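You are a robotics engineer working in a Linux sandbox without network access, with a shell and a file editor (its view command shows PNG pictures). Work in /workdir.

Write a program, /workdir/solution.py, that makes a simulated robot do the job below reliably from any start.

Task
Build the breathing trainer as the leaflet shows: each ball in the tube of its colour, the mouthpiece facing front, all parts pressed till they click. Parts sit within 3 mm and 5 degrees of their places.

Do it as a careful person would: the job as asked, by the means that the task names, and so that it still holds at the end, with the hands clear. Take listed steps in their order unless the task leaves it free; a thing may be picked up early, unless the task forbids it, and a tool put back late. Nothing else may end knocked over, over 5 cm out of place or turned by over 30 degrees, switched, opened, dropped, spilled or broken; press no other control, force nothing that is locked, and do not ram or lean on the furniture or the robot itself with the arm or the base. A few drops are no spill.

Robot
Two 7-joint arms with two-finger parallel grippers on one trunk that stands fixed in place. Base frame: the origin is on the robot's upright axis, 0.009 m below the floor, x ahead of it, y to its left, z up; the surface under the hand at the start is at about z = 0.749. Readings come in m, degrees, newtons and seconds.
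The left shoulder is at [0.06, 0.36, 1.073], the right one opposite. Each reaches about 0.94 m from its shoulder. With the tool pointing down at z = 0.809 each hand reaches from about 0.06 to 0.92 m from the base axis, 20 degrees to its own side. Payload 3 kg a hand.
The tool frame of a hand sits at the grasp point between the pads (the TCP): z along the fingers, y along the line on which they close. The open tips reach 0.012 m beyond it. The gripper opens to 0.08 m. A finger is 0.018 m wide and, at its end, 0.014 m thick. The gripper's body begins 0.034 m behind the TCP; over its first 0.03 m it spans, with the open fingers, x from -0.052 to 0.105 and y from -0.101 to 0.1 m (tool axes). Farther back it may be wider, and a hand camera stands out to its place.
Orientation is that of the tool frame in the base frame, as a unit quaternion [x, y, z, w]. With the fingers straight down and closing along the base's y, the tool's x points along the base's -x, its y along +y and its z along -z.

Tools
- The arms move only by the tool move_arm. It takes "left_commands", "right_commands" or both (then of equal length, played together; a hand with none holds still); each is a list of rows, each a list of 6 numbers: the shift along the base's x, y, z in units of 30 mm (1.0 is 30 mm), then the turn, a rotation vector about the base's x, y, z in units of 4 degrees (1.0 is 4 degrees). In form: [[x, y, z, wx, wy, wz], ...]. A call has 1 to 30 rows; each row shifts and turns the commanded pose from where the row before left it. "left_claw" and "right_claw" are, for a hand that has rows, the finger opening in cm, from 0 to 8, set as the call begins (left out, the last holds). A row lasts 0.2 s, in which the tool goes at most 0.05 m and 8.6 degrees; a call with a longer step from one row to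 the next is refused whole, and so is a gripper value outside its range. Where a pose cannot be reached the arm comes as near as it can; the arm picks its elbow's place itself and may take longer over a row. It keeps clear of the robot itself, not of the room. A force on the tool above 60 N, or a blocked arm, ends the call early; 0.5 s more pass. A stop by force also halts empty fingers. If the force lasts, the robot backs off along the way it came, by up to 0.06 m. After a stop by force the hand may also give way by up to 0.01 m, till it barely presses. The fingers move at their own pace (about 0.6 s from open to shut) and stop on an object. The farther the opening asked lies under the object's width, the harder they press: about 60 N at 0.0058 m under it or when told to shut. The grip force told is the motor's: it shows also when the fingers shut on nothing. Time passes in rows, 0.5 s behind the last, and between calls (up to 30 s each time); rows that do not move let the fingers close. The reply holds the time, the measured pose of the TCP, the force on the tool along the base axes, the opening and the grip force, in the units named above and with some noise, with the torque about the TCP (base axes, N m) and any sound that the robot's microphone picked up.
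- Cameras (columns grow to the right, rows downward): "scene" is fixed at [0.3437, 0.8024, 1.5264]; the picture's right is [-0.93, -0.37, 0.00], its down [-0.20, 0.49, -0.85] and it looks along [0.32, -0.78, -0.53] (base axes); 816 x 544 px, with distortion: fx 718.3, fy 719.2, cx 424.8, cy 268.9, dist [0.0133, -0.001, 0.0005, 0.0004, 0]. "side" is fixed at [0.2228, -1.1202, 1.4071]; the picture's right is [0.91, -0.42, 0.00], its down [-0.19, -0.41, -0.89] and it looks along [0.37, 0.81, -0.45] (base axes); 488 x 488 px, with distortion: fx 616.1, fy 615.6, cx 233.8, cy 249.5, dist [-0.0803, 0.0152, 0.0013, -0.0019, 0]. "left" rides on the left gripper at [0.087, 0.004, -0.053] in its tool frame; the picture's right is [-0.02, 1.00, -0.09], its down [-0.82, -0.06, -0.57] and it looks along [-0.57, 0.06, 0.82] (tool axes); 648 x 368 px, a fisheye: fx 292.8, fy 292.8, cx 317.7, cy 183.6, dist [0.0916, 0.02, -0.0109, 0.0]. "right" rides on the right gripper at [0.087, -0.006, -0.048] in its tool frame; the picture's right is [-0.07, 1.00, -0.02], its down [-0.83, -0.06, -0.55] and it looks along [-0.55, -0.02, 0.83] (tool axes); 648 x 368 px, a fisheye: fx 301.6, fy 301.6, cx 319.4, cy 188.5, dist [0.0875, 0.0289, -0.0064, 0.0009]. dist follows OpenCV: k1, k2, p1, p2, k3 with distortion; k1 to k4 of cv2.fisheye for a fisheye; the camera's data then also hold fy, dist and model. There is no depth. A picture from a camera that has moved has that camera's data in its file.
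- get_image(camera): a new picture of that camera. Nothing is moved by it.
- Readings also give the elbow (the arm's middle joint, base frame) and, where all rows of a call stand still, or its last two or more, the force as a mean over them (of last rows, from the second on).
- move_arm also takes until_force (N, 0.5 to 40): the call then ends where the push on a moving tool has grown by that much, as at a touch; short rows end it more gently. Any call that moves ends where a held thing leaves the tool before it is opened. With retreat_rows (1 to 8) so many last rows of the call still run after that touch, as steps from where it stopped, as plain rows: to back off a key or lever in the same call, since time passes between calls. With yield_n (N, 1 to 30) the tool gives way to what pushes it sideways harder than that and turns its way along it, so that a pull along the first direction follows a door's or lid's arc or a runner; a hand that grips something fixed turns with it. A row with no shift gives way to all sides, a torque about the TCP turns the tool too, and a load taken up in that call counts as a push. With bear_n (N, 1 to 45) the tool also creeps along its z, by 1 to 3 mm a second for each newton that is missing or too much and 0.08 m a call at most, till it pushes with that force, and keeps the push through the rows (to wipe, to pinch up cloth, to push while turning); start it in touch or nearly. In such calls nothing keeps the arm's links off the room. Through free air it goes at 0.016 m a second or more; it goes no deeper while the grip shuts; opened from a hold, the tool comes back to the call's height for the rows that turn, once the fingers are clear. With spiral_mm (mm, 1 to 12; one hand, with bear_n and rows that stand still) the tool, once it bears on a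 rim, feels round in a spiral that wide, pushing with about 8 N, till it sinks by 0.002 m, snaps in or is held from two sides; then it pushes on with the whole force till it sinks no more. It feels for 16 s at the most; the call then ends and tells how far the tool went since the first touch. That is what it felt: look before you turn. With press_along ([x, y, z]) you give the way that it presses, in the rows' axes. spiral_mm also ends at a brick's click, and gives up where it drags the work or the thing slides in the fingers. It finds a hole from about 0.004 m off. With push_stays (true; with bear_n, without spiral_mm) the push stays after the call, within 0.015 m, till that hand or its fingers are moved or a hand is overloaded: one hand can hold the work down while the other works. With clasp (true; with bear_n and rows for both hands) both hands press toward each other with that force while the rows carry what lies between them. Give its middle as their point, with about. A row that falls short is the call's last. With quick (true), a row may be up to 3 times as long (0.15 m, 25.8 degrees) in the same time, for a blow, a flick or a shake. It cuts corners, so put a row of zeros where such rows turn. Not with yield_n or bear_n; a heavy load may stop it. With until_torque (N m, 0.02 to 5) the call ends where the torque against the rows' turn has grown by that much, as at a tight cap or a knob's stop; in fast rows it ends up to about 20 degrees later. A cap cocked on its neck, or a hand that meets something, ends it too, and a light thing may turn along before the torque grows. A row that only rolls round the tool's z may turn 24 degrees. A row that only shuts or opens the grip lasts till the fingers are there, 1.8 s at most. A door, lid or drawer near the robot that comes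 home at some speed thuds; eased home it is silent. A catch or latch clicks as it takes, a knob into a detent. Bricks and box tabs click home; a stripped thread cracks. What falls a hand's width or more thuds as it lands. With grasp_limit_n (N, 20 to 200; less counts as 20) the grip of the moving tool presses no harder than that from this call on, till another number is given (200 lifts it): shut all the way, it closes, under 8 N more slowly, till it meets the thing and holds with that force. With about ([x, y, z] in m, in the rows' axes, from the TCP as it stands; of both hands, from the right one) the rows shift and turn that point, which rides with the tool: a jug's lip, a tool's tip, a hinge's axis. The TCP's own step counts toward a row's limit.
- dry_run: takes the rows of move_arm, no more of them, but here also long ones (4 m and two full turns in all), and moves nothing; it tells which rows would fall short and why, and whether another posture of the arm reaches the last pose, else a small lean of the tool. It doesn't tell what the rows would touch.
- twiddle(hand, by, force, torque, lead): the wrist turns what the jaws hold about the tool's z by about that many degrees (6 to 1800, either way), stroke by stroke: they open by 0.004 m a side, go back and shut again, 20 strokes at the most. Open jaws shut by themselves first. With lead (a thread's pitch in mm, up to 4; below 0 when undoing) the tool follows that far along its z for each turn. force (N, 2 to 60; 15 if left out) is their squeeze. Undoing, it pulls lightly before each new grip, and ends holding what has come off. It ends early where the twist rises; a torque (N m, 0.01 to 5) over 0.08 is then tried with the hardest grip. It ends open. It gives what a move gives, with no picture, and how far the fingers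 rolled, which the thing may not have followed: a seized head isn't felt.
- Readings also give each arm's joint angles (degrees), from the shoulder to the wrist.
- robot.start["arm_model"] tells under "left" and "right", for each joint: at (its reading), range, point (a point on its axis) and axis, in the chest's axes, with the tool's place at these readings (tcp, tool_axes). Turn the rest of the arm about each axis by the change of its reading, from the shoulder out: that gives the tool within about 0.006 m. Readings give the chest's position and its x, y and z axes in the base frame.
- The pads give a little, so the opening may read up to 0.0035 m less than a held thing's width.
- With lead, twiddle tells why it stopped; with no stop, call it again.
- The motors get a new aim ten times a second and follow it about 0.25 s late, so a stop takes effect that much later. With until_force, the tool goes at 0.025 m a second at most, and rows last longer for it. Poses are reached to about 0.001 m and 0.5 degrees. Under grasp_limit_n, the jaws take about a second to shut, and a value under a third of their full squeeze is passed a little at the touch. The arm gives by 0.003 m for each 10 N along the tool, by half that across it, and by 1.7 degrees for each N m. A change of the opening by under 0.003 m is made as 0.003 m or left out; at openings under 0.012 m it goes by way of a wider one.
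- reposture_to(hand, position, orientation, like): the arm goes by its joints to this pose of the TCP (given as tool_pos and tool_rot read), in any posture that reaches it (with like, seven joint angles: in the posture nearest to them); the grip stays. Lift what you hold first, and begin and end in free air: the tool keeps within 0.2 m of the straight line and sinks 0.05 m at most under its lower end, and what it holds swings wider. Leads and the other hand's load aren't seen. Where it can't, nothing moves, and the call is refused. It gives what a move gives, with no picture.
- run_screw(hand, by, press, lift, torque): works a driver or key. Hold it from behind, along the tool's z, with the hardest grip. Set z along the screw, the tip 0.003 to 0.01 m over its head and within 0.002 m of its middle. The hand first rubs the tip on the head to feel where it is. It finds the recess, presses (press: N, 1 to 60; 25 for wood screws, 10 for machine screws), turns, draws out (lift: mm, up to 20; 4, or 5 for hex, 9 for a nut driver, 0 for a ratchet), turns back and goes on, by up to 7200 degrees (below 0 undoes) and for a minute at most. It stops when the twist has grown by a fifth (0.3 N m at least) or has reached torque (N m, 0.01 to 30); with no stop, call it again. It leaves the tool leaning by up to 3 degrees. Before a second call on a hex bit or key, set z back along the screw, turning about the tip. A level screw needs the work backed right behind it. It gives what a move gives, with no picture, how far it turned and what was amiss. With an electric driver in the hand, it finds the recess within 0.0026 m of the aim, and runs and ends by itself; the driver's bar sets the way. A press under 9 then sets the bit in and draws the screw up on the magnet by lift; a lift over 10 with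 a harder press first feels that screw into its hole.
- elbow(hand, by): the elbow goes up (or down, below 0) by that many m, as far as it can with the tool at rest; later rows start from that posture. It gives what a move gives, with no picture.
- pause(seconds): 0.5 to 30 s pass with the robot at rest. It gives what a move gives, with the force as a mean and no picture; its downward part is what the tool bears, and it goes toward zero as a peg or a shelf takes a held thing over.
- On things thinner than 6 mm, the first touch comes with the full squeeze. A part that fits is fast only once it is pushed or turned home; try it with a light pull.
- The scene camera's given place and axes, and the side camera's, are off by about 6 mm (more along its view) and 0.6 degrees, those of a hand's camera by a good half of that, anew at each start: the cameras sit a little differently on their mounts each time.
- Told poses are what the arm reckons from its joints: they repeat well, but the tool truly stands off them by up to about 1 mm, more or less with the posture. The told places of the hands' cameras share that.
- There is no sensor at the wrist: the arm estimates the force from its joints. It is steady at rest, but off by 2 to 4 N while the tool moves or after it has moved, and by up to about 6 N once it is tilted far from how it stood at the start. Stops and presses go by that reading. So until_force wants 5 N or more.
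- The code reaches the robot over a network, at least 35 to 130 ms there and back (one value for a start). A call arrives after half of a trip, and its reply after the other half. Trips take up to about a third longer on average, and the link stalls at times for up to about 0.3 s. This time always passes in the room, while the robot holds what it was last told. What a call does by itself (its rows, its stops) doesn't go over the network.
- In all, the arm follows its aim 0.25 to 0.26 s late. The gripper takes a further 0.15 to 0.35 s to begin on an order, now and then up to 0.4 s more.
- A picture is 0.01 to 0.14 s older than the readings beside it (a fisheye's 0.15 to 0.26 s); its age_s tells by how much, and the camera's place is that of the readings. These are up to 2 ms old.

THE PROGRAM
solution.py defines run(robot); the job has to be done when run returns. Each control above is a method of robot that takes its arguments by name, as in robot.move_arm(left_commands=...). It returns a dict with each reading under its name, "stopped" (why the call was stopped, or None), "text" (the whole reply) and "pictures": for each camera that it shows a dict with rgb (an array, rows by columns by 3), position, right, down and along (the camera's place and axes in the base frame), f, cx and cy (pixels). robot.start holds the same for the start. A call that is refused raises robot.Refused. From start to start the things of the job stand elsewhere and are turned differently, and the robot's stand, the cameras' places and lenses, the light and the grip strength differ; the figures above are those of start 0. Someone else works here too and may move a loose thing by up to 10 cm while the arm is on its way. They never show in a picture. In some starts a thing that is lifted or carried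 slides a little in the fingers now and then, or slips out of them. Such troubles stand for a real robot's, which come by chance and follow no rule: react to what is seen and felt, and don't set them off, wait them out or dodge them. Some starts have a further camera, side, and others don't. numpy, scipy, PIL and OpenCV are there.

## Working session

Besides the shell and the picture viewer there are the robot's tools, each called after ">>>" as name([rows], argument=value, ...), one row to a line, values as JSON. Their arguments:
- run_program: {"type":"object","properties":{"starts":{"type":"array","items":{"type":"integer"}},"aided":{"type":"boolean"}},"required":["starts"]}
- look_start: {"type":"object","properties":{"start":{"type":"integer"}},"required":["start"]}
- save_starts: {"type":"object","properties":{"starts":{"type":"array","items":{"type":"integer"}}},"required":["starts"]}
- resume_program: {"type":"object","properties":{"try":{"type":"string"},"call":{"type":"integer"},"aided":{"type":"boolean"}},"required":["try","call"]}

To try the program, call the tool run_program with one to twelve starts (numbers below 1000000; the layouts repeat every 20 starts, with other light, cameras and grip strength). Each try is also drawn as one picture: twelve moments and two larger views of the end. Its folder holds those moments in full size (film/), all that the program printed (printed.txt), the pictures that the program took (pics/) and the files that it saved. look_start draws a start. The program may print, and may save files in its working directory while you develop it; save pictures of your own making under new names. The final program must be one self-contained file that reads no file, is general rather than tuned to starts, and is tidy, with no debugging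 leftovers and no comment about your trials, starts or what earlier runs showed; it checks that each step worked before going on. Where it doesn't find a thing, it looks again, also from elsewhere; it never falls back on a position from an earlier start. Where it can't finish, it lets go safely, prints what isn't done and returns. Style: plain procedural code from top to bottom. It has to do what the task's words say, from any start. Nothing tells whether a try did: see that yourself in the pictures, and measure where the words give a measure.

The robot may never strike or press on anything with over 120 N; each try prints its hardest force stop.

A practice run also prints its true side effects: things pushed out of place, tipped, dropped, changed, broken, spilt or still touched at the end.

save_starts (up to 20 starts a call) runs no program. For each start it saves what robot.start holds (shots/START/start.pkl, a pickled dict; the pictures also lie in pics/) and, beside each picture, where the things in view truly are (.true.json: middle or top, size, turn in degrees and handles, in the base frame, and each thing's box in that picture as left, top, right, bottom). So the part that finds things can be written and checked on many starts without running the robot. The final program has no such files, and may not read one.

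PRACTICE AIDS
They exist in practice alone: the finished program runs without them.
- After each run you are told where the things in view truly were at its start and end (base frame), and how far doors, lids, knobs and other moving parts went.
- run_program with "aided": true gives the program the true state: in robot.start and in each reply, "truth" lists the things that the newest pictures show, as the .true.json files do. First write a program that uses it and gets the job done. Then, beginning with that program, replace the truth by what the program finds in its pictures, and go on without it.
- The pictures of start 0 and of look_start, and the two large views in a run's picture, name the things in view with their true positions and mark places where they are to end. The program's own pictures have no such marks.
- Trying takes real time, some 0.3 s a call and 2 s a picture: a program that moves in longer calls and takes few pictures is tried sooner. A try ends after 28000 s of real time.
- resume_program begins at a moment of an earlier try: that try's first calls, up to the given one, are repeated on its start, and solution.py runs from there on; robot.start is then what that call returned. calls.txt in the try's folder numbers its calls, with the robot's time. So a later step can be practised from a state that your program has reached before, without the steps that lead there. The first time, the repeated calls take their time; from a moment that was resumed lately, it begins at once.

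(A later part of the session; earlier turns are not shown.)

```bash
cd /workdir && cat src/p5*.py src/p6*.py
```

```text
# ---------------------------------------------------------------- room for the hand

FINGER_BOXES = 6
FINGER_TIP = 0.012


def hand_boxes(job, hand, width):
    """Lower and upper corners of boxes that cover the hand, in its tool frame; the fingers come first."""
    inner = 500 * width
    finger = [((-9, inner, -10), (9, inner + 14, 1000 * FINGER_TIP)),
              ((-10, inner + 2, -24), (10, inner + 21, -10)),
              ((-11, inner + 2, -40), (11, inner + 27, -24))]
    finger += [((x0, -y1, z0), (x1, -y0, z1)) for (x0, y0, z0), (x1, y1, z1) in finger]
    lens = 1000 * job["lenses"][hand][:3, 3]
    body = [((-21, -102, -70), (21, 102, -37)),
            ((-31, -104, -110), (31, 104, -70)),
            ((-52, -20, -76), (-21, 20, -34)),
            (lens - (17, 16, 9), lens + (17, 16, 9)),
            (lens - (9, 16, 17), lens + (9, 16, 17)),
            ((21, -12, -100), (80, 12, -52)),
            ((-55, -55, -200), (55, 55, -110))]
    boxes = np.array(finger + body) / 1000
    return boxes[:, 0], boxes[:, 1]


def stereo_points(job, views):
    """Points on textured surfaces in the first picture's camera frame, from pictures a few centimetres apart."""
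    u, v = np.meshgrid(np.arange(-262, 262) / 250, np.arange(-154, 154) / 250)
    angle, eye = np.hypot(u, v), camera_pose(job, views[0])
    rays = np.dstack([u * np.sinc(angle / np.pi), v * np.sinc(angle / np.pi), np.cos(angle)])
    few_rays = cv2.resize(rays, None, fx=0.25, fy=0.25, interpolation=cv2.INTER_AREA)
    roots = [np.sqrt(view["rgb"].astype(np.float32) + 10) for view in views]
    details = [cv2.GaussianBlur(root, (0, 0), 0.8) - cv2.GaussianBlur(root, (0, 0), 2.5) for root in roots]

    def laid_on_rays(k, nearness):
        pixels = project(job, views[k], apply(eye, few_rays / nearness)).astype(np.float32)
        return cv2.remap(details[k], cv2.resize(pixels, None, fx=4, fy=4), None, cv2.INTER_LINEAR)

    def energy(image):
        return cv2.blur(image * image, (7, 7))[::2, ::2].sum(2)

    first, levels = laid_on_rays(0, 1.0), np.arange(0.05, 8.5, 0.07)
    costs = np.array([sum(energy(laid_on_rays(k, level) - first) for k in range(1, len(views))) for level in levels])
    best, least = costs.argmin(0), costs.min(0)
    rival = np.where(np.abs(np.arange(len(levels))[:, None, None] - best) > 3, costs, np.inf).min(0)
    own = (first[::2, ::2] ** 2).sum(2)
    sure = ((least < 0.8 * energy(first)) & (rival > 2 * least) & (best > 15) & (best < len(levels) - 1)
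            & (own > 0.7 * energy(first)) & (own > 8 * np.median(own)))
    before, here, after = (costs[(best[sure] + k,) + np.nonzero(sure)] for k in (-1, 0, 1))
    nearness = levels[best[sure]] + 0.035 * (before - after) / (before - 2 * here + after + 1e-9)
    return rays[::2, ::2][sure] / nearness[:, None]


def thinned(points, spacing):
    return points[np.unique(np.round(points / spacing), axis=0, return_index=True)[1]]


def obstacles(job, *but):
    """Points on the clutter and on the parts that are not in a hand."""
    but += tuple(hold["name"] for hold in job["held"].values())
    return np.vstack([job["clutter"]] + [apply(pose, job["models"][name]["skin"])
                                         for name, pose in job["poses"].items() if name not in but])


def lowest_point(boxes, tools):
    low, high = boxes
    upward = tools[:, 2, :3]
    return tools[:, 2, 3] + (upward @ (low + high).T - np.abs(upward) @ (high - low).T).min(1) / 2


def clearance(boxes, tools, points, enough=0.03):
    """For each tool pose, the least gap between points and boxes that ride on the tool."""
    low, high = boxes
    middle, half = (low.min(0) + high.max(0)) / 2, (high.max(0) - low.min(0)) / 2 + enough
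    gaps = np.full(len(tools), enough)
    for k, tool in enumerate(tools):
        local = unapply(tool, points)
        for axis in (2, 0, 1):
            local = local[np.abs(local[:, axis] - middle[axis]) < half[axis]]
        beyond = np.maximum(low.T[..., None] - local.T[:, None], local.T[:, None] - high.T[..., None])
        gaps[k] = (np.linalg.norm(np.maximum(beyond, 0), axis=0) + np.minimum(beyond.max(0), 0)).min(initial=enough)
    return gaps


def arm_clearance(job, hand, joints, points):
    """For each posture, the least gap that wrist and forearm leave to points and to the bench."""
    tools, _, places = forward(job["arms"][hand], joints)
    line = [tools[:, :3, 3] - 0.21 * tools[:, :3, 2]] + list(np.linspace(places[:, 4], places[:, 3], 6)[:4])
    gaps = cKDTree(points).query(line, eps=0.05, distance_upper_bound=0.13)[0]
    return np.minimum(gaps, np.array(line)[..., 2] - job["bench"]).min(0) - 0.085


# ---------------------------------------------------------------- moving about

def loaded_boxes(job, hand):
    """The hand's boxes and one round what it holds."""
    low, high = hand_boxes(job, hand, opening(job, hand))
    if hand not in job["held"]:
        return low, high
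    hold = job["held"][hand]
    corners = apply(hold["pose"], job["models"][hold["name"]]["corners"])
    return np.vstack([low, corners.min(0)]), np.vstack([high, corners.max(0)])


def overhead(job, hand, tool, height):
    """A reachable pose at a height over a tool pose, drawn in as far as needed, and its joint angles."""
    inward = -unit(shoulder_to_wrist(job["arms"][hand], tool) * [1, 1, 0])
    tools = np.array([shifted(tool, UP * max(0.0, height - tool[2, 3]) + inward * pull)
                      for pull in (0.0, 0.01, 0.025, -0.025, 0.05, -0.05, 0.1)])
    joints, strain = inverse(job, hand, tools)
    k = np.isfinite(strain).argmax()
    return tools[k], joints[k], np.isfinite(strain[k])


def way_to(job, hand, goal):
    """The lowest free way up, across and down to a pose, and the joint angles before it goes down."""
    start, boxes = tool_pose(job, hand), loaded_boxes(job, hand)
    points = thinned(obstacles(job), 0.006)
    ways = []
    for height in np.append(np.arange(min(start[2, 3], goal[2, 3]), job["bench"] + 0.4, 0.03), job["bench"] + 0.4):
        (a, joints_a, can_a), (b, joints_b, can_b) = (overhead(job, hand, tool, height) for tool in (start, goal))
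        joints = np.linspace(joints_a, joints_b, int(np.abs((joints_b - joints_a) / [3, 3, 3, 3, 6, 6, 6]).max()) + 2)
        across = forward(job["arms"][hand], joints)[0]
        across[0], across[-1] = a, b
        gap = min(clearance(boxes, across, points).min(), lowest_point(boxes, across).min() - job["bench"],
                  arm_clearance(job, hand, joints, points).min() + 0.01) - 0.02 * (not (can_a and can_b))
        ways.append((gap, list(across), joints_b))
        if gap > 0.022:
            break
    return max(ways, key=lambda way: way[0])


def steer(job, hand, goal, **options):
    """Goes straight to a pose and takes out what is left of the error."""
    for _ in range(3):
        if not move(job, hand, [goal], **options):
            raise Setback("the %s hand was stopped on its way" % hand)
        tool = tool_pose(job, hand)
        if np.linalg.norm(tool[:3, 3] - goal[:3, 3]) < 0.0015 and np.abs(tool - goal).max() < 0.015:
            return
    raise Setback("the %s hand falls short of a pose" % hand)


def travel(job, hand, goal):
    """Takes a hand to a pose, over whatever stands between."""
    gap, across, joints = way_to(job, hand, goal)
    if gap < -0.005:
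        raise Setback("there is no free way for the %s hand" % hand)
    if not in_reach(job, hand, across + [goal]):
        high = [overhead(job, hand, tool, max(job["bench"] + 0.3, tool[2, 3] + 0.05)) for tool in (across[0], across[-1])]
        move(job, hand, [high[0][0]])
        call(job, "reposture_to", hand=hand, position=high[1][0][:3, 3].tolist(), like=high[1][1].tolist(),
             orientation=Rotation.from_matrix(high[1][0][:3, :3]).as_quat().tolist())
        across = across[-1:]
    if not move(job, hand, across):
        raise Setback("the %s hand was stopped on its way" % hand)
    steer(job, hand, goal, until_force=12)


def park(job, hand):
    place = frame(tool_rotation(0), (0.38, 0.47 * SIDE[hand], job["bench"] + 0.3))
    if np.abs(tool_pose(job, hand) - place).max() > 0.02:
        travel(job, hand, place)


# ---------------------------------------------------------------- looking

STATIONS = (((0.54, 0.44, 1.03), -10), ((0.55, 0.16, 1.03), -10), ((0.69, 0.09, 1.02), 2), ((0.70, 0.34, 1.02), 0))
SURE = {"base": 0.5, "top": 0.55, "tube": 0.48, "ball": 0.55, "filter": 0.48, "mouthpiece": 0.55}  # merits


def viewpoints(job, hand, point, distance):
    """Free tool poses from which a hand's camera sees a point: poses, directions to the camera and costs."""
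    lens, tools, costs = job["lenses"][hand], [], []
    loaded = hand in job["held"]
    for yaw in range(0, 360, 20):
        for pitch in range(-30, 46, 15):
            rotation = tool_rotation(yaw, pitch)
            for aside, stretch in ((0, 1), (0, 1.35), (-0.4, 1), (0.4, 1), (0, 1.8)):
                target = apply(lens, unit([aside, -0.35 if loaded else -0.05, 1]) * distance * stretch)
                tools.append(frame(rotation, point - rotation @ target))
                costs.append(abs(aside) + 1.5 * (stretch - 1) + abs(pitch) / 150)
    tools = np.array(tools)
    joints, strain = inverse(job, hand, tools)
    boxes = loaded_boxes(job, hand) if loaded else hand_boxes(job, hand, 0.08)
    costs = np.where(lowest_point(boxes, tools) > job["bench"] + 0.05, strain + costs, np.inf)
    able = np.argsort(costs)[:min(300, np.isfinite(costs).sum())]
    tools, joints, costs, points = tools[able], joints[able], costs[able], thinned(obstacles(job), 0.01)
    free = np.minimum(clearance(boxes, tools, points), arm_clearance(job, hand, joints, points)) > 0.025
    sights = unit((tools @ lens)[:, :3, 3] - point)
    around = points[np.abs(np.linalg.norm(points - point, axis=1) - 0.13) < 0.07] - point
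    screened = (unit(around) @ sights.T > np.cos(np.radians(10))).any(0)
    costs += 0.7 * screened + np.abs(angle_between(sights, UP) - 35) / 40
    return tools[free], sights[free], costs[free]


def look(job, point, count, distance=0.2, hands=HANDS, side=(0.0, 0.0, 0.0)):
    """Pictures of a point from unlike directions, by the hand that gets the best ones or that holds a part."""
    tours = []
    for hand in list(job["held"]) or hands:
        tools, sights, costs = viewpoints(job, hand, point, distance)
        costs, chosen = costs - sights @ side, []
        total = 2 * np.linalg.norm(tool_pose(job, hand)[:3, 3] - point)
        for _ in range(count if len(tools) else 0):
            chosen.append(costs.argmin())
            total += costs.min()
            costs = costs + 1.5 * ramp(angle_between(sights, sights[chosen[-1]]), 55, 0)
        if chosen:
            rolls = inverse(job, hand, tools[chosen])[0][:, 6]
            order = np.argsort(rolls * np.sign(rolls.mean() - joint_angles(job, hand)[6]))
            tours.append((total, hand, tools[chosen][order]))
    if not tours:
        return []
    _, hand, tools = min(tours, key=lambda tour: tour[0])
    park(job, OTHER[hand])
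    views = []
    for tool in tools:
        travel(job, hand, tool)
        if hand not in job["held"] and opening(job, hand) < 0.07:
            set_fingers(job, hand, 0.08)
        views.append(take_picture(job, hand))
    return views


def sweep(job, offsets):
    """Pictures of the whole bench from above: at each station, one for each offset."""
    groups = []
    for hand in list(job["held"]) or HANDS:
        park(job, OTHER[hand])
        for station, pitch in STATIONS:
            groups.append([])
            for offset in offsets:
                travel(job, hand, frame(tool_rotation(0, pitch), np.add(station, offset) * [1, SIDE[hand], 1]))
                groups[-1].append(take_picture(job, hand))
    return groups


def inspect(job, name, lead):
    """Looks closely where a part may be, and follows it if it shows nearby. Gives merit, pose and pictures."""
    middle = job["models"][name]["middle"]
    for _ in range(2):
        set_pose(job, name, lead)
        aim = apply(lead, middle) - 0.03 * UP * (name == "base")
        views = look(job, aim, 2, 0.23 if name == "base" else 0.18)
        merit, pose = max([rated(job, name, lead, views)] + search(job, name, views, aim, 0.2), key=lambda fit: fit[0])
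        if np.linalg.norm(apply(pose, middle) - apply(lead, middle)) < 0.03:
            break
        lead = pose
    return merit, pose, views


def leads_to(job, name, last):
    """Poses at which a part may be: where it was last, then what ever wider looks suggest."""
    middle = job["models"][name]["middle"]
    if last is not None:
        yield last
    for wide in (False, True, True) if last is not None else (True, True):
        job["poses"] = {other: pose for other, pose in job["poses"].items() if other != name or name == "base"}
        if wide:
            views = sum(sweep(job, [job["dice"].uniform((-0.06, -0.06, 0), (0.02, 0.06, 0.02))]), [])
        else:
            views = look(job, np.append(last[:2, 3], job["bench"]), 4, 0.3)
        tried = []
        for merit, pose in search(job, name, views):
            place = apply(pose, middle)
            if merit > 0.3 and len(tried) < 2 and all(np.linalg.norm(place - other) > 0.05 for other in tried):
                tried.append(place)
                yield pose


def locate(job, name):
    """Finds a part that stands or lies loose. Gives the pictures that show it."""
    best = (0.0, job["poses"].get(name), [])
    for lead in leads_to(job, name, best[1]):
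        best = max(best, inspect(job, name, lead), key=lambda found: found[0])
        if best[0] > SURE[job["models"][name]["type"]]:
            break
    if best[0] < SURE[job["models"][name]["type"]] - 0.08:
        raise Setback("the %s is not to be seen" % name)
    set_pose(job, name, best[1])
    clear_clutter(job, name)
    return best[2]


# ---------------------------------------------------------------- surveying the bench

def crowded(points, count, radius):
    return points[cKDTree(points).query(points, count + 1)[0][:, -1] < radius]


def clear_clutter(job, name):
    """Takes a part's own points out of the clutter."""
    near = np.linalg.norm(job["clutter"] - middle_of(job, name), axis=1) < job["models"][name]["radius"] + 0.01
    near[near] = gap_to(job, name, job["clutter"][near]) < 0.009
    job["clutter"] = job["clutter"][~near]


def map_clutter(job, views, clouds):
    """Keeps the stereo points that are on no part as obstacles, and the outline of the bench's proven area."""
    clouds = [apply(camera_pose(job, view), cloud) for view, cloud in zip(views, clouds)]
    clouds = [cloud[(cloud[:, 2] > job["bench"] + 0.007) & (cloud[:, 0] > 0.42)] for cloud in clouds]
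    points = np.vstack(clouds)
    witnesses = sum(cKDTree(cloud).query(points)[0] < 0.006 for cloud in clouds)
    job["clutter"] = thinned(np.vstack([points[witnesses > 1]] + [crowded(cloud, 6, 0.012) for cloud in clouds]), 0.004)
    for name in job["poses"]:
        clear_clutter(job, name)
    tops = crowded(crowded(job["clutter"], 4, 0.012), 14, 0.025) - 0.004 * UP
    columns = np.vstack([tops - depth * UP for depth in np.arange(0, 0.3, 0.012)])
    job["clutter"] = np.vstack([thinned(columns[columns[:, 2] > job["bench"]], 0.006), np.zeros(3)])
    feet = obstacles(job)
    job["area"] = ConvexHull(feet[np.abs(feet[:, 2] - job["bench"] - 0.02) < 0.01, :2]).equations


def within_bench(job, points):
    """How far points lie inside the area on which things were seen to stand."""
    return -(points[..., :2] @ job["area"][:, :2].T + job["area"][:, 2]).max(-1)


def free_spots(job, points, radius, count, near):
    """Places on the bench in easy reach, with room of about a radius to some points."""
    spots = grid_at(job["bench"])[::3, ::3].reshape(-1, 3)
    room = cKDTree(points[:, :2]).query(spots[:, :2])[0] - radius
    reach = np.min([np.linalg.norm((spots - arm["point"][0])[:, :2], axis=1) for arm in job["arms"].values()], 0)
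    costs = 2 * ramp(room, 0.05, 0) + 2 * ramp(reach, 0.64, 0.8) + 2 * np.linalg.norm(spots - near, axis=1)
    costs[(room < 0.008) | (reach > 0.8) | (within_bench(job, spots) < radius)] = np.inf
    chosen = []
    while len(chosen) < count and np.isfinite(costs.min()):
        chosen.append((costs.min(), spots[costs.argmin()]))
        costs[np.linalg.norm(spots - chosen[-1][1], axis=1) < 0.06] = np.inf
    return chosen


def feel_bench(job):
    """Measures the bench's height with a fingertip. Tells whether that worked."""
    for _, spot in free_spots(job, obstacles(job), 0.03, 8, np.array([0.62, 0.0, job["bench"]])):
        cost, hand, tool = fingertip_pose(job, [spot], 0.0, obstacles(job), (0,))
        if np.isfinite(cost):
            touched = touch(job, hand, tool, 0.0, 0.015)
            height = tool_pose(job, hand)[2, 3] - FINGER_TIP
            steer(job, hand, shifted(tool, 0.05 * UP))
            if touched and abs(height - job["bench"]) < 0.008:
                job["bench"] = height
                return True
    return False


def socket_colours(job, views):
    """The order of the colours of the base's rings."""
    rings = np.array([circle(18.3, DECK, x, ROW_Y) for x in (-PITCH, 0, PITCH)]) * job["scale"] / 1000
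    seen = np.hstack([colours_at(job, view, project(job, view, apply(job["poses"]["base"], rings))) for view in views])
    match = {colour: paint_match(seen, PAINT[colour]).mean(1) for colour in COLOURS}
    return max(permutations(COLOURS), key=lambda order: sum(match[colour][k] for k, colour in enumerate(order)))


def calibrate_on_base(job, rise):
    """Calibrates with pictures of the base from all round, during which it stood still."""
    mounts, scale, bench = dict(job["mounts"]), job["scale"], job["bench"]
    for _ in range(3):
        aim = apply(job["poses"]["base"], 0.03 * UP)
        views = sum((look(job, aim, 4, 0.24, [hand]) for hand in HANDS), [])
        for _, pose in search(job, "base", views[-4:])[:1]:
            set_pose(job, "base", pose)
            calibrate(job, views, (12, 10, 7, 4, 3, 2, 2), rise)
        if min(agreement(job, "base", job["poses"]["base"], [view]) for view in views) > 0.42:
            return views
        job.update(mounts=dict(mounts), bench=bench)
        set_scale(job, scale)
        locate(job, "base")
    return locate(job, "base")


def survey(job):
    """Maps the bench, finds the parts, and measures the kit, the bench's height and the cameras' seats."""
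    groups = sweep(job, [(0, 0, 0), (-0.04, 0, 0), (0, 0.04, 0)])
    views = [group[0] for group in groups]
    balance_colours(job, views)
    found = search(job, "base", views)
    if not found:
        raise Setback("the base is not to be seen")
    job["poses"] = {"base": found[0][1]}
    calibrate(job, views, (8, 6, 4, 3), 0.02)
    clouds = [stereo_points(job, group) for group in groups]
    for name in job["models"]:
        for merit, pose in search(job, name, views)[:1]:
            if merit > 0.3:
                set_pose(job, name, pose)
    map_clutter(job, views, clouds)
    surveyed = dict(job["poses"])
    close = calibrate_on_base(job, 1e-6 if feel_bench(job) else 0.02)
    job["order"] = socket_colours(job, close)
    job["shapes"] = kit_shapes(job["order"])
    set_scale(job, job["scale"])
    base = job["poses"]["base"]
    for name, pose in surveyed.items():
        middle = apply(pose, job["models"][name]["middle"])
        guess = pose if "ball" in name else resting(job, name, pose[:3, :3], middle)
        set_pose(job, name, fit_on_bench(job, name, guess, best_views(job, views, middle, 4))[0])
    map_clutter(job, views, clouds)
    set_pose(job, "base", base)
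```

```bash
cd /workdir && cat src/p7*.py src/p8*.py
```

```text
# ---------------------------------------------------------------- choosing grasps

ANY_TURN = range(0, 360, 15)
# Where a part can be gripped: place and width (mm), the hand's turns about the part's z, and a cost.
HANDLES = {
    "base": [((0, POST_Y, 97), 12.0, ANY_TURN, 0.0), ((0, PORT_Y, 40), 21.8, ANY_TURN, 3.0)],
    "top": [((x, 0, 12), 58.0, (0, 180), abs(x) / 25) for x in (0, -20, 20, -42, 42)],
    "tube": [((0, 0, z), 29.0, ANY_TURN, 0.0) for z in (92, 75, 52, 30)],
    "ball": [((0, 0, 4), 21.0, ANY_TURN, 0.0)],
    "filter": [((0, 0, 25), 48.0, ANY_TURN, 0.0), ((0, 0, 49), 22.0, ANY_TURN, 0.5), ((0, 0, 2), 28.6, ANY_TURN, 1.0)],
    "mouthpiece": [(apply(SPOUT, (0, 0, 18)), 27.0, (90, 270), 0.0), ((0, 0, 8), 28.6, ANY_TURN, 0.3)],
}
PLAY = 0.011  # how much wider than a part the fingers open
HOVER = 0.06


def grasps_of(job, name):
    """A part's grasps in its frame. Those of one family differ only by a turn about a round part's axis."""
    model, rows = job["models"][name], []
    for k, (place, width, turns, cost) in enumerate(HANDLES[model["type"]]):
        place, width = np.array(place) * job["scale"] / 1000, width * job["scale"] / 1000
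        pitches = range(-50, 51, 10) if model["type"] in ("ball", "base") else range(-170, 181, 10)
        tools = np.array([frame(tool_rotation(yaw, pitch), place) for pitch in pitches for yaw in turns])
        low, high = hand_boxes(job, "left", width + 0.004)
        free = ((clearance((low[:FINGER_BOXES], high[:FINGER_BOXES]), tools, model["skin"], 0.004) > 0)
                & (clearance((low[FINGER_BOXES:], high[FINGER_BOXES:]), tools, model["skin"], 0.004) > 0.003))
        rows += [(tools[i], width, cost, 1000 * k + (i // len(turns) if model["round"] else i)) for i in np.nonzero(free)[0]]
    return dict(zip(("tool", "width", "cost", "family"), map(np.array, zip(*rows))))


def above_floor(job, name, pose, tools, widths):
    """Raises tool poses till the fingertips clear what a part rests on. Gives them and how far each rose."""
    floor = pose[2, 3] - 0.0062 * job["scale"] if "ball" in name else job["bench"] + 0.0015
    slopes = np.abs(tools[:, 2, :3])
    tips = tools[:, 2, 3] - slopes[:, 0] * 0.009 - slopes[:, 1] * (widths / 2 + 0.02) - slopes[:, 2] * FINGER_TIP
    rise = np.maximum(0.0, floor - tips)
    return shifted(tools, rise[:, None] * UP), rise


def pose_costs(job, hand, tools, widths, ways_in, points):
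    """What tool poses cost in strain, lean and tightness, also along ways in; inf where they can't be taken."""
    costs = np.full(len(tools), np.inf)
    if len(tools):
        points = points[np.linalg.norm(points - tools[:, :3, 3].mean(0), axis=1) < 0.45]
    for width in np.unique(widths):
        low, high = hand_boxes(job, hand, width)
        low[FINGER_BOXES:] -= 0.003
        high[FINGER_BOXES:] += 0.003
        gaps = lowest_point((low[FINGER_BOXES:], high[FINGER_BOXES:]), tools) - job["bench"]
        able = np.nonzero((widths == width) & (lean_of(tools) < 72) & (gaps > 0))[0]
        joints, strain = inverse(job, hand, tools[able])
        costs[able] = strain + (lean_of(tools[able]) / 45) ** 2
        able, joints = able[np.isfinite(strain)], joints[np.isfinite(strain)]
        if not len(able):
            continue
        gaps[able] = np.minimum(gaps[able], arm_clearance(job, hand, joints, points))
        near = points[cKDTree(tools[able, :2, 3]).query(points[:, :2])[0] < 0.22]
        for offset in [np.zeros(3)] + [share * way for way in ways_in for share in (0.3, 0.65, 1.0)]:
            gaps[able] = np.minimum(gaps[able], clearance((low, high), shifted(tools, offset)[able], near, 0.016))
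            costs[able[gaps[able] < 0.0003]] = np.inf
            able = able[np.isfinite(costs[able])]
        for way in ways_in:
            costs[able] += 0.2 * inverse(job, hand, shifted(tools, way)[able])[1]
        costs[able] += 2 * ramp(gaps[able], 0.016, 0) ** 2
    return costs


def pick_costs(job, hand, name, grasps):
    """The tool poses that take a part where it is, and their costs."""
    pose = job["poses"][name]
    tools, rise = above_floor(job, name, pose, pose @ grasps["tool"], grasps["width"])
    slant = np.degrees(np.arcsin(np.minimum(1, np.abs(tools[:, 2, 1]))))
    costs = np.where((rise < 0.0095) & (slant < 40), grasps["cost"] + (slant / 15) ** 2, np.inf)
    able = np.isfinite(costs)
    back = -HOVER * tools[able, :3, 2]
    costs[able] += pose_costs(job, hand, tools[able], grasps["width"][able] + PLAY,
                              [back, 0.05 * UP], obstacles(job, name))
    return tools, costs


def place_costs(job, hand, name, goal, grasps, able):
    """What it costs to set a part at a goal and let go, with each of the grasps that are able."""
    tools = above_floor(job, name, goal, goal @ grasps["tool"], grasps["width"])[0][able]
    costs = np.where(able, grasps["cost"], np.inf)
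    costs[able] += pose_costs(job, hand, tools, grasps["width"][able] + 0.005,
                              [-0.05 * tools[:, :3, 2], 0.06 * UP], obstacles(job, name))
    return costs


def hand_points(job, hand, width):
    low, high = hand_boxes(job, hand, width)
    lattices = [np.meshgrid(*(np.linspace(a, b, int((b - a) / (0.005 if k < FINGER_BOXES else 0.014)) + 2)
                              for a, b in zip(low[k], high[k]))) for k in range(len(low))]
    return np.vstack([np.stack(lattice, -1).reshape(-1, 3) for lattice in lattices])


def meeting(job, giver, give, take):
    """The cheapest pose in the air of a part that one hand holds by a grasp and the other takes by another."""
    across = unit((take[:3, 2] - give[:3, 2]) * SIDE[giver])
    downward = unit(take[:3, 2] + give[:3, 2] + 1e-4 * np.cross(across, give[:3, 1]))
    level = np.array([np.cross(downward, across), across, -downward])
    angles = np.array(list(product(range(0, 360, 30), (0, -25, 25), (0, -30, 30))))
    rotations = Rotation.from_euler("yxz", angles, degrees=True).as_matrix() @ level
    poses = np.array([frame(rotation, np.array([x, y, job["bench"] + 0.26]) - rotation @ give[:3, 3])
                      for rotation in rotations for x, y in ((0.6, 0.0), (0.58, 0.12), (0.58, -0.12), (0.66, 0.0))])
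    costs = 2 * ramp(within_bench(job, poses[:, :3, 3]), 0.05, -0.05)
    stands = [(giver, give), (OTHER[giver], take)]
    for hand, grasp in stands + [(hand, grasp @ frame(position=-HOVER * UP)) for hand, grasp in stands]:
        able = np.isfinite(costs) & (lean_of(poses @ grasp) < 100)
        costs[~able] = np.inf
        costs[able] += 0.5 * inverse(job, hand, poses[able] @ grasp)[1] + (lean_of(poses[able] @ grasp) / 180) ** 2
    points = thinned(obstacles(job), 0.01)
    for k in np.argsort(costs)[:min(30, np.isfinite(costs).sum())]:
        if all(clearance(hand_boxes(job, hand, 0.08), [poses[k] @ grasp], points)[0] > 0.02 for hand, grasp in stands):
            return costs[k], poses[k]
    return np.inf, None


def plan_handover(job, giver, give, width, grasps, costs, tries):
    """How the other hand best takes over, given what its grasps cost: cost, grasp's index and part's pose."""
    apart = angle_between(grasps["tool"][:, :3, 2], give[:3, 2])
    costs = np.where(apart > 75, costs + ramp(apart, 110, 75), np.inf)
    points = apply(give, hand_points(job, giver, width + PLAY))
    for taken in np.unique(grasps["width"]):
        able = np.isfinite(costs) & (grasps["width"] == taken)
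        gaps = clearance(hand_boxes(job, OTHER[giver], taken + PLAY), grasps["tool"][able], points, 0.02)
        costs[able] += np.where(gaps > 0.003, 1.5 * ramp(gaps, 0.02, 0) ** 2, np.inf)
    best = (np.inf, None, None)
    for k in np.argsort(costs)[:tries]:
        if costs[k] + 0.3 < best[0]:
            cost, pose = meeting(job, giver, give, grasps["tool"][k])
            best = min(best, (cost + costs[k], k, pose), key=lambda plan: plan[0])
    return best


def least_by_family(grasps, costs):
    least = np.full(grasps["family"].max() + 1, np.inf)
    np.minimum.at(least, grasps["family"], costs)
    return least[grasps["family"]]


def plan_route(job, name, goals, may_hand_over):
    """The cheapest way to pick a part up so that it can be set at one of some goals (cost and pose), or None."""
    grasps, best = grasps_of(job, name), {"cost": np.inf}
    picks = {hand: pick_costs(job, hand, name, grasps) for hand in HANDS}

    def route(cost, hand, k, onward=None):
        grasp = np.linalg.inv(job["poses"][name]) @ picks[hand][0][k]
        found = {"cost": cost, "hand": hand, "grasp": grasp, "width": grasps["width"][k], "onward": onward}
        return found if cost < best["cost"] else best

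    for goal_cost, goal in sorted(goals, key=lambda goal: goal[0]):
        for hand, (_, costs) in picks.items():
            able = goal_cost + least_by_family(grasps, costs) < best["cost"]
            costs = goal_cost + costs + least_by_family(grasps, place_costs(job, hand, name, goal, grasps, able))
            best = route(costs.min(), hand, costs.argmin())
    for hand, (tools, costs) in picks.items() if may_hand_over else []:
        if costs.min() + 3 < best["cost"]:
            onward = place_costs(job, OTHER[hand], name, goals[0][1], grasps, np.ones(len(costs), bool))
            onward = least_by_family(grasps, onward)
            for k in np.argsort(costs)[:40]:
                if costs[k] + onward.min() + 3.5 < best["cost"]:
                    give = np.linalg.inv(job["poses"][name]) @ tools[k]
                    cost = plan_handover(job, hand, give, grasps["width"][k], grasps, onward, 4)[0]
                    best = route(costs[k] + cost + 2.5, hand, k, (grasps, onward))
    return best if np.isfinite(best["cost"]) else None


def placing(job, hand, goals):
    """The cheapest of some goals for what a hand holds, as it sits in the fingers: cost and tool pose."""
    hold, best = job["held"][hand], (np.inf, None)
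    name, model = hold["name"], job["models"][hold["name"]]
    grasp = np.linalg.inv(hold["pose"])
    tools = np.array([frame(turn(UP, yaw)) @ grasp for yaw in (range(0, 360, 10) if model["round"] else [0])])
    grasps = {"tool": tools, "width": np.full(len(tools), hold["width"]), "cost": 0.0}
    for goal_cost, goal in sorted(goals, key=lambda goal: goal[0]):
        if goal_cost < best[0]:
            placed, rise = above_floor(job, name, goal, goal @ tools, grasps["width"])
            costs = goal_cost + place_costs(job, hand, name, goal, grasps, rise < 0.008) + 200 * rise
            best = min(best, (costs.min(), placed[costs.argmin()]), key=lambda plan: plan[0])
    return best


def fingertip_pose(job, spots, width, points, pitches, ways=()):
    """The cheapest way to set the fingertips' lowest edge on one of some spots: cost, hand and tool pose."""
    tools = np.array([frame(tool_rotation(yaw, pitch), spot) @ frame(position=(-0.009 * np.sign(pitch), 0, -FINGER_TIP))
                      for spot in spots for yaw in ANY_TURN for pitch in pitches])
    best = (np.inf, None, None)
    for hand in HANDS:
        costs = pose_costs(job, hand, tools, np.full(len(tools), width), [0.04 * UP, *ways], points)
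        costs += np.linalg.norm(tool_pose(job, hand)[:3, 3] - spots[0])
        best = min(best, (costs.min(), hand, tools[costs.argmin()]), key=lambda plan: plan[0])
    return best


# ---------------------------------------------------------------- handling

HARDEST_PRESS = 50.0


def still_holds(job, hand):
    return hand in job["held"] and opening(job, hand) > 0.6 * job["held"][hand]["width"]


def grip(job, hand, name, width):
    """Shuts the fingers on a part and checks that they stop at its width."""
    set_fingers(job, hand, 0.0, grasp_limit_n=30 if "ball" in name else 200)
    call(job, "pause", seconds=0.5)
    if not -0.0055 < opening(job, hand) - width < 0.004:
        set_fingers(job, hand, max(width, opening(job, hand)) + PLAY)
        back_off(job, hand)
        raise Setback("the fingers did not get the %s" % name)


def take_hold(job, hand, name):
    """Notes that a hand has a part; the fingers have centred it."""
    pose = np.linalg.inv(tool_pose(job, hand)) @ job["poses"][name]
    skin = apply(pose, job["models"][name]["skin"])
    across = skin[(np.abs(skin[:, [0, 2]]) < 0.01).all(1), 1]
    pose[1, 3] -= (across.min(initial=0) + across.max(initial=0)) / 2
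    job["held"] = {hand: {"name": name, "pose": pose, "width": opening(job, hand), "lay": job["poses"][name]}}


def back_off(job, hand, distance=0.05):
    """Draws the fingers back along their length."""
    steer(job, hand, tool_pose(job, hand) @ frame(position=-distance * UP), pace=0.01)


def let_go(job, hand, play=0.007):
    job["held"].pop(hand, None)
    set_fingers(job, hand, opening(job, hand) + play)
    call(job, "pause", seconds=0.5)
    back_off(job, hand)


def check_hold(job, hand, views):
    """Measures how a part sits in the fingers."""
    if not still_holds(job, hand):
        raise Setback("the part left the fingers")
    hold, tool = job["held"][hand], tool_pose(job, hand)
    name, ball = hold["name"], "ball" in hold["name"]
    spread = (0.002, 0.0003, 0.002) + ((0.01, 0.01, 0.01) if ball else (0.4, 5.0, 1.5))
    best = fit(job, name, tool @ hold["pose"], views, tool, spread, (12, 7, 4, 2))
    if best[1] < SURE[job["models"][name]["type"]]:
        slips = product((0, -0.006, 0.006), (0, -0.006, 0.006, 0.012), [0] if ball else range(-40, 41, 10))
        guesses = np.array([tool @ frame(turn(EY, tilt), (x, 0, z)) @ hold["pose"] for x, z, tilt in slips])
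        guesses = guesses[np.argsort(-paint_score(job, name, guesses, views))[:30]]
        slipped = max((fit(job, name, guess, views, tool, spread, (12, 7, 4, 2)) for guess in guesses),
                      key=lambda found: found[1])
        best = slipped if slipped[1] > best[1] + 0.07 else best
    if best[1] > 0.3:
        hold["pose"], job["poses"][name] = np.linalg.inv(tool) @ best[0], best[0]


def pick(job, name, route, views):
    """Takes a part up, after a last look from just above it."""
    hand, width = route["hand"], route["width"]
    park(job, OTHER[hand])
    set_fingers(job, hand, width + PLAY)
    travel(job, hand, job["poses"][name] @ route["grasp"] @ frame(position=-HOVER * UP))
    view = take_picture(job, hand)
    pose = fit_on_bench(job, name, job["poses"][name], views + [view], (4, 2))[0]
    if fit_on_bench(job, name, pose, [view], (3, 2))[1] < 0.3:
        raise Setback("the %s is no longer where it was" % name)
    set_pose(job, name, pose)
    tool = above_floor(job, name, pose, (pose @ route["grasp"])[None], width)[0][0]
    steer(job, hand, tool @ frame(position=-0.025 * UP), until_force=8)
    move(job, hand, [tool], until_force=8)
    if np.linalg.norm((tool_pose(job, hand) - tool)[:3, 3]) > 0.004:
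        back_off(job, hand)
        raise Setback("the fingers met something on their way to the %s" % name)
    grip(job, hand, name, width)
    take_hold(job, hand, name)
    steer(job, hand, shifted(tool, 0.04 * UP), pace=0.01)
    check_hold(job, hand, [take_picture(job, hand)])


def hand_over(job, giver, grasps, costs):
    """Passes a part to the other hand, which takes it by a grasp that suits its seat."""
    hold, taker = job["held"][giver], OTHER[giver]
    name, give = hold["name"], np.linalg.inv(hold["pose"])
    cost, k, pose = plan_handover(job, giver, give, hold["width"], grasps, costs, 20)
    if not np.isfinite(cost):
        raise Setback("the %s can't be passed on as it is held" % name)
    take, width = grasps["tool"][k], grasps["width"][k]
    travel(job, giver, pose @ give)
    set_fingers(job, taker, width + PLAY)
    aside = shifted(pose @ take @ frame(position=-HOVER * UP), 0.1 * SIDE[taker] * EY)
    travel(job, taker, overhead(job, taker, aside, 0.0)[0])
    steer(job, taker, pose @ take @ frame(position=-HOVER * UP), pace=0.015)
    check_hold(job, giver, [take_picture(job, hand) for hand in HANDS])
    tool = job["poses"][name] @ take
    points = apply(tool_pose(job, giver), hand_points(job, giver, hold["width"]))
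    if clearance(hand_boxes(job, taker, width), [tool], points)[0] < 0.0005:
        raise Setback("the %s has slid too far to be passed on" % name)
    steer(job, taker, tool @ frame(position=-0.03 * UP), until_force=10)
    steer(job, taker, tool, until_force=10)
    grip(job, taker, name, width)
    take_hold(job, taker, name)
    job["held"][taker]["lay"] = hold["lay"]
    let_go(job, giver, PLAY)
    aside = shifted(tool_pose(job, giver), 0.1 * SIDE[giver] * EY)
    move(job, giver, [overhead(job, giver, aside, 0.0)[0]])
    park(job, giver)
    check_hold(job, taker, [take_picture(job, taker)])


def spare_places(job, name, lay, keep_free):
    """Goals (cost and pose) at which a part can wait in easy reach, upright or as it lay."""
    model, goals = job["models"][name], []
    front = heading(job["poses"]["base"][:3, 0]) if job["fitted"] else -90.0
    points = np.vstack([obstacles(job, name), keep_free])
    for extra, rotation in [(0.0, np.eye(3))] + [(1.0, lay[:3, :3])] * bool(lay[2, 2] < 0.9):
        radius = np.linalg.norm(((model["corners"] - model["middle"]) @ rotation.T)[:, :2], axis=1).max()
        for cost, spot in free_spots(job, points, radius, 4, lay[:3, 3]):
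            for yaw in [0] if model["round"] and not extra else range(-180, 180, 30):
                goals.append((cost + extra + abs(yaw) / 90 * (not extra),
                              resting(job, name, turn(UP, front + yaw) @ rotation, spot)))
    return goals


def put_down(job, hand, goals):
    """Sets what a hand holds on the bench, by touch."""
    for height in (0.05, 0.012):
        cost, tool = placing(job, hand, goals)
        if not np.isfinite(cost):
            raise Setback("there is no place to put the %s down" % job["held"][hand]["name"])
        travel(job, hand, shifted(tool, height * UP))
        if height > 0.02:
            check_hold(job, hand, [take_picture(job, hand)])
    move(job, hand, [shifted(tool, -0.002 * UP)], pace=0.002, until_force=5)
    if tool_pose(job, hand)[2, 3] > tool[2, 3] + 0.008:
        raise Setback("something is in the way on the bench")
    let_go(job, hand)


def touch(job, hand, tool, width, beyond):
    """Lowers the fingertips to a pose and beyond till they meet something. Tells whether they did."""
    park(job, OTHER[hand])
    set_fingers(job, hand, width)
    travel(job, hand, shifted(tool, 0.02 * UP))
    return not move(job, hand, [shifted(tool, -beyond * UP)], pace=0.002, until_force=6)


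def nudge(job, hand, way):
    """Shifts the pose that the arm aims at, which lies beyond the tool while it presses."""
    count = int(np.linalg.norm(way) / 0.005) + 1
    rows = [(np.append(way, np.zeros(3)) / 0.03 / count).tolist()] * count
    return not call(job, "move_arm", **{hand + "_commands": rows})["stopped"]


def press(job, hand, limit, lowest, clicks):
    """Pushes down till a little past a new click, or to a force or a height; then eases off."""
    start, aimed = tool_pose(job, hand)[2, 3], 0.0
    while upward_force(job, hand) < limit and tool_pose(job, hand)[2, 3] > lowest and aimed < 0.06:
        step = np.clip((limit - upward_force(job, hand)) / 5000, 0.001, 0.003)
        aimed += step
        if not nudge(job, hand, -step * UP):
            return
        if job["clicks"] > clicks:
            limit, clicks = min(limit, upward_force(job, hand) + 8), np.inf
    nudge(job, hand, max(0.0, aimed - (start - tool_pose(job, hand)[2, 3]) - 0.0005) * UP)


def drag(job, name):
    """Slides a flat part toward an arm under a fingertip."""
    pose, model, best = job["poses"][name], job["models"][name], (np.inf,)
    skin, points = apply(pose, model["skin"]), obstacles(job, name)
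    others, middle = cKDTree(points[:, :2]), middle_of(job, name)
    shoulder = min((arm["point"][0] for arm in job["arms"].values()), key=lambda point: np.linalg.norm(point - middle))
    for veer, length in product((0, -25, 25, -50, 50), (0.12, 0.08, 0.04)):
        way = length * turn(UP, veer) @ unit((shoulder - middle) * [1, 1, 0])
        room = min(others.query((skin + share * way)[:, :2])[0].min() for share in (0.35, 0.7, 1.0))
        extra = abs(veer) / 30 - 25 * length + 4 * ramp(room, 0.04, 0)
        if room > 0.005 and within_bench(job, middle + way) > 0.02 and extra < best[0]:
            spot = np.append((middle + 0.016 * unit(way))[:2], skin[:, 2].max())
            cost, hand, tool = fingertip_pose(job, [spot], 0.02, points, range(-45, 46, 15), [way])
            best = min(best, (cost + extra, hand, tool, way), key=lambda plan: plan[0])
    if not np.isfinite(best[0]):
        raise Setback("the %s can be neither gripped nor slid" % name)
    _, hand, tool, way = best
    if touch(job, hand, tool, 0.02, 0.006):
        move(job, hand, [shifted(tool_pose(job, hand), way)], pace=0.005, bear_n=7, press_along=[0, 0, -1])
        job["poses"][name] = shifted(pose, way)
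    steer(job, hand, shifted(tool_pose(job, hand), 0.05 * UP))


def move_aside(job, name, keep_free):
    """Brings a loose part to a free place in easy reach. Tells whether there was a way to."""
    views = locate(job, name)
    goals = spare_places(job, name, job["poses"][name], keep_free)
    route = plan_route(job, name, goals, False)
    if route:
        pick(job, name, route, views)
        put_down(job, route["hand"], goals)
    elif name == "top":
        drag(job, name)
    return bool(route) or name == "top"


def work_area(job, base):
    """Points on the bench under and round a base, where the hands need room."""
    x, y = np.meshgrid(np.arange(-0.1, 0.101, 0.01), np.arange(-0.14, 0.081, 0.01))
    return apply(base, np.stack([x.ravel(), y.ravel(), 0 * x.ravel()], 1) * job["scale"])


def recover(job):
    """After a setback: frees the hands and sets down what one still holds."""
    for hand in sorted(HANDS, key=lambda hand: hand in job["held"]):
        if hand in job["held"] and not still_holds(job, hand):
            hold = job["held"].pop(hand)
            set_pose(job, hold["name"], resting(job, hold["name"], hold["lay"][:3, :3], tool_pose(job, hand)[:3, 3]))
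        if tool_pose(job, hand)[2, 3] < job["bench"] + 0.2:
            move(job, hand, [shifted(tool_pose(job, hand), 0.04 * UP)], pace=0.01)
        if hand in job["held"]:
            hold = job["held"][hand]
            park(job, OTHER[hand])
            keep_free = work_area(job, job["poses"]["base"])[:0 if hold["name"] == "base" else None]
            put_down(job, hand, spare_places(job, hold["name"], hold["lay"], keep_free) + [(6.0, hold["lay"])])
```

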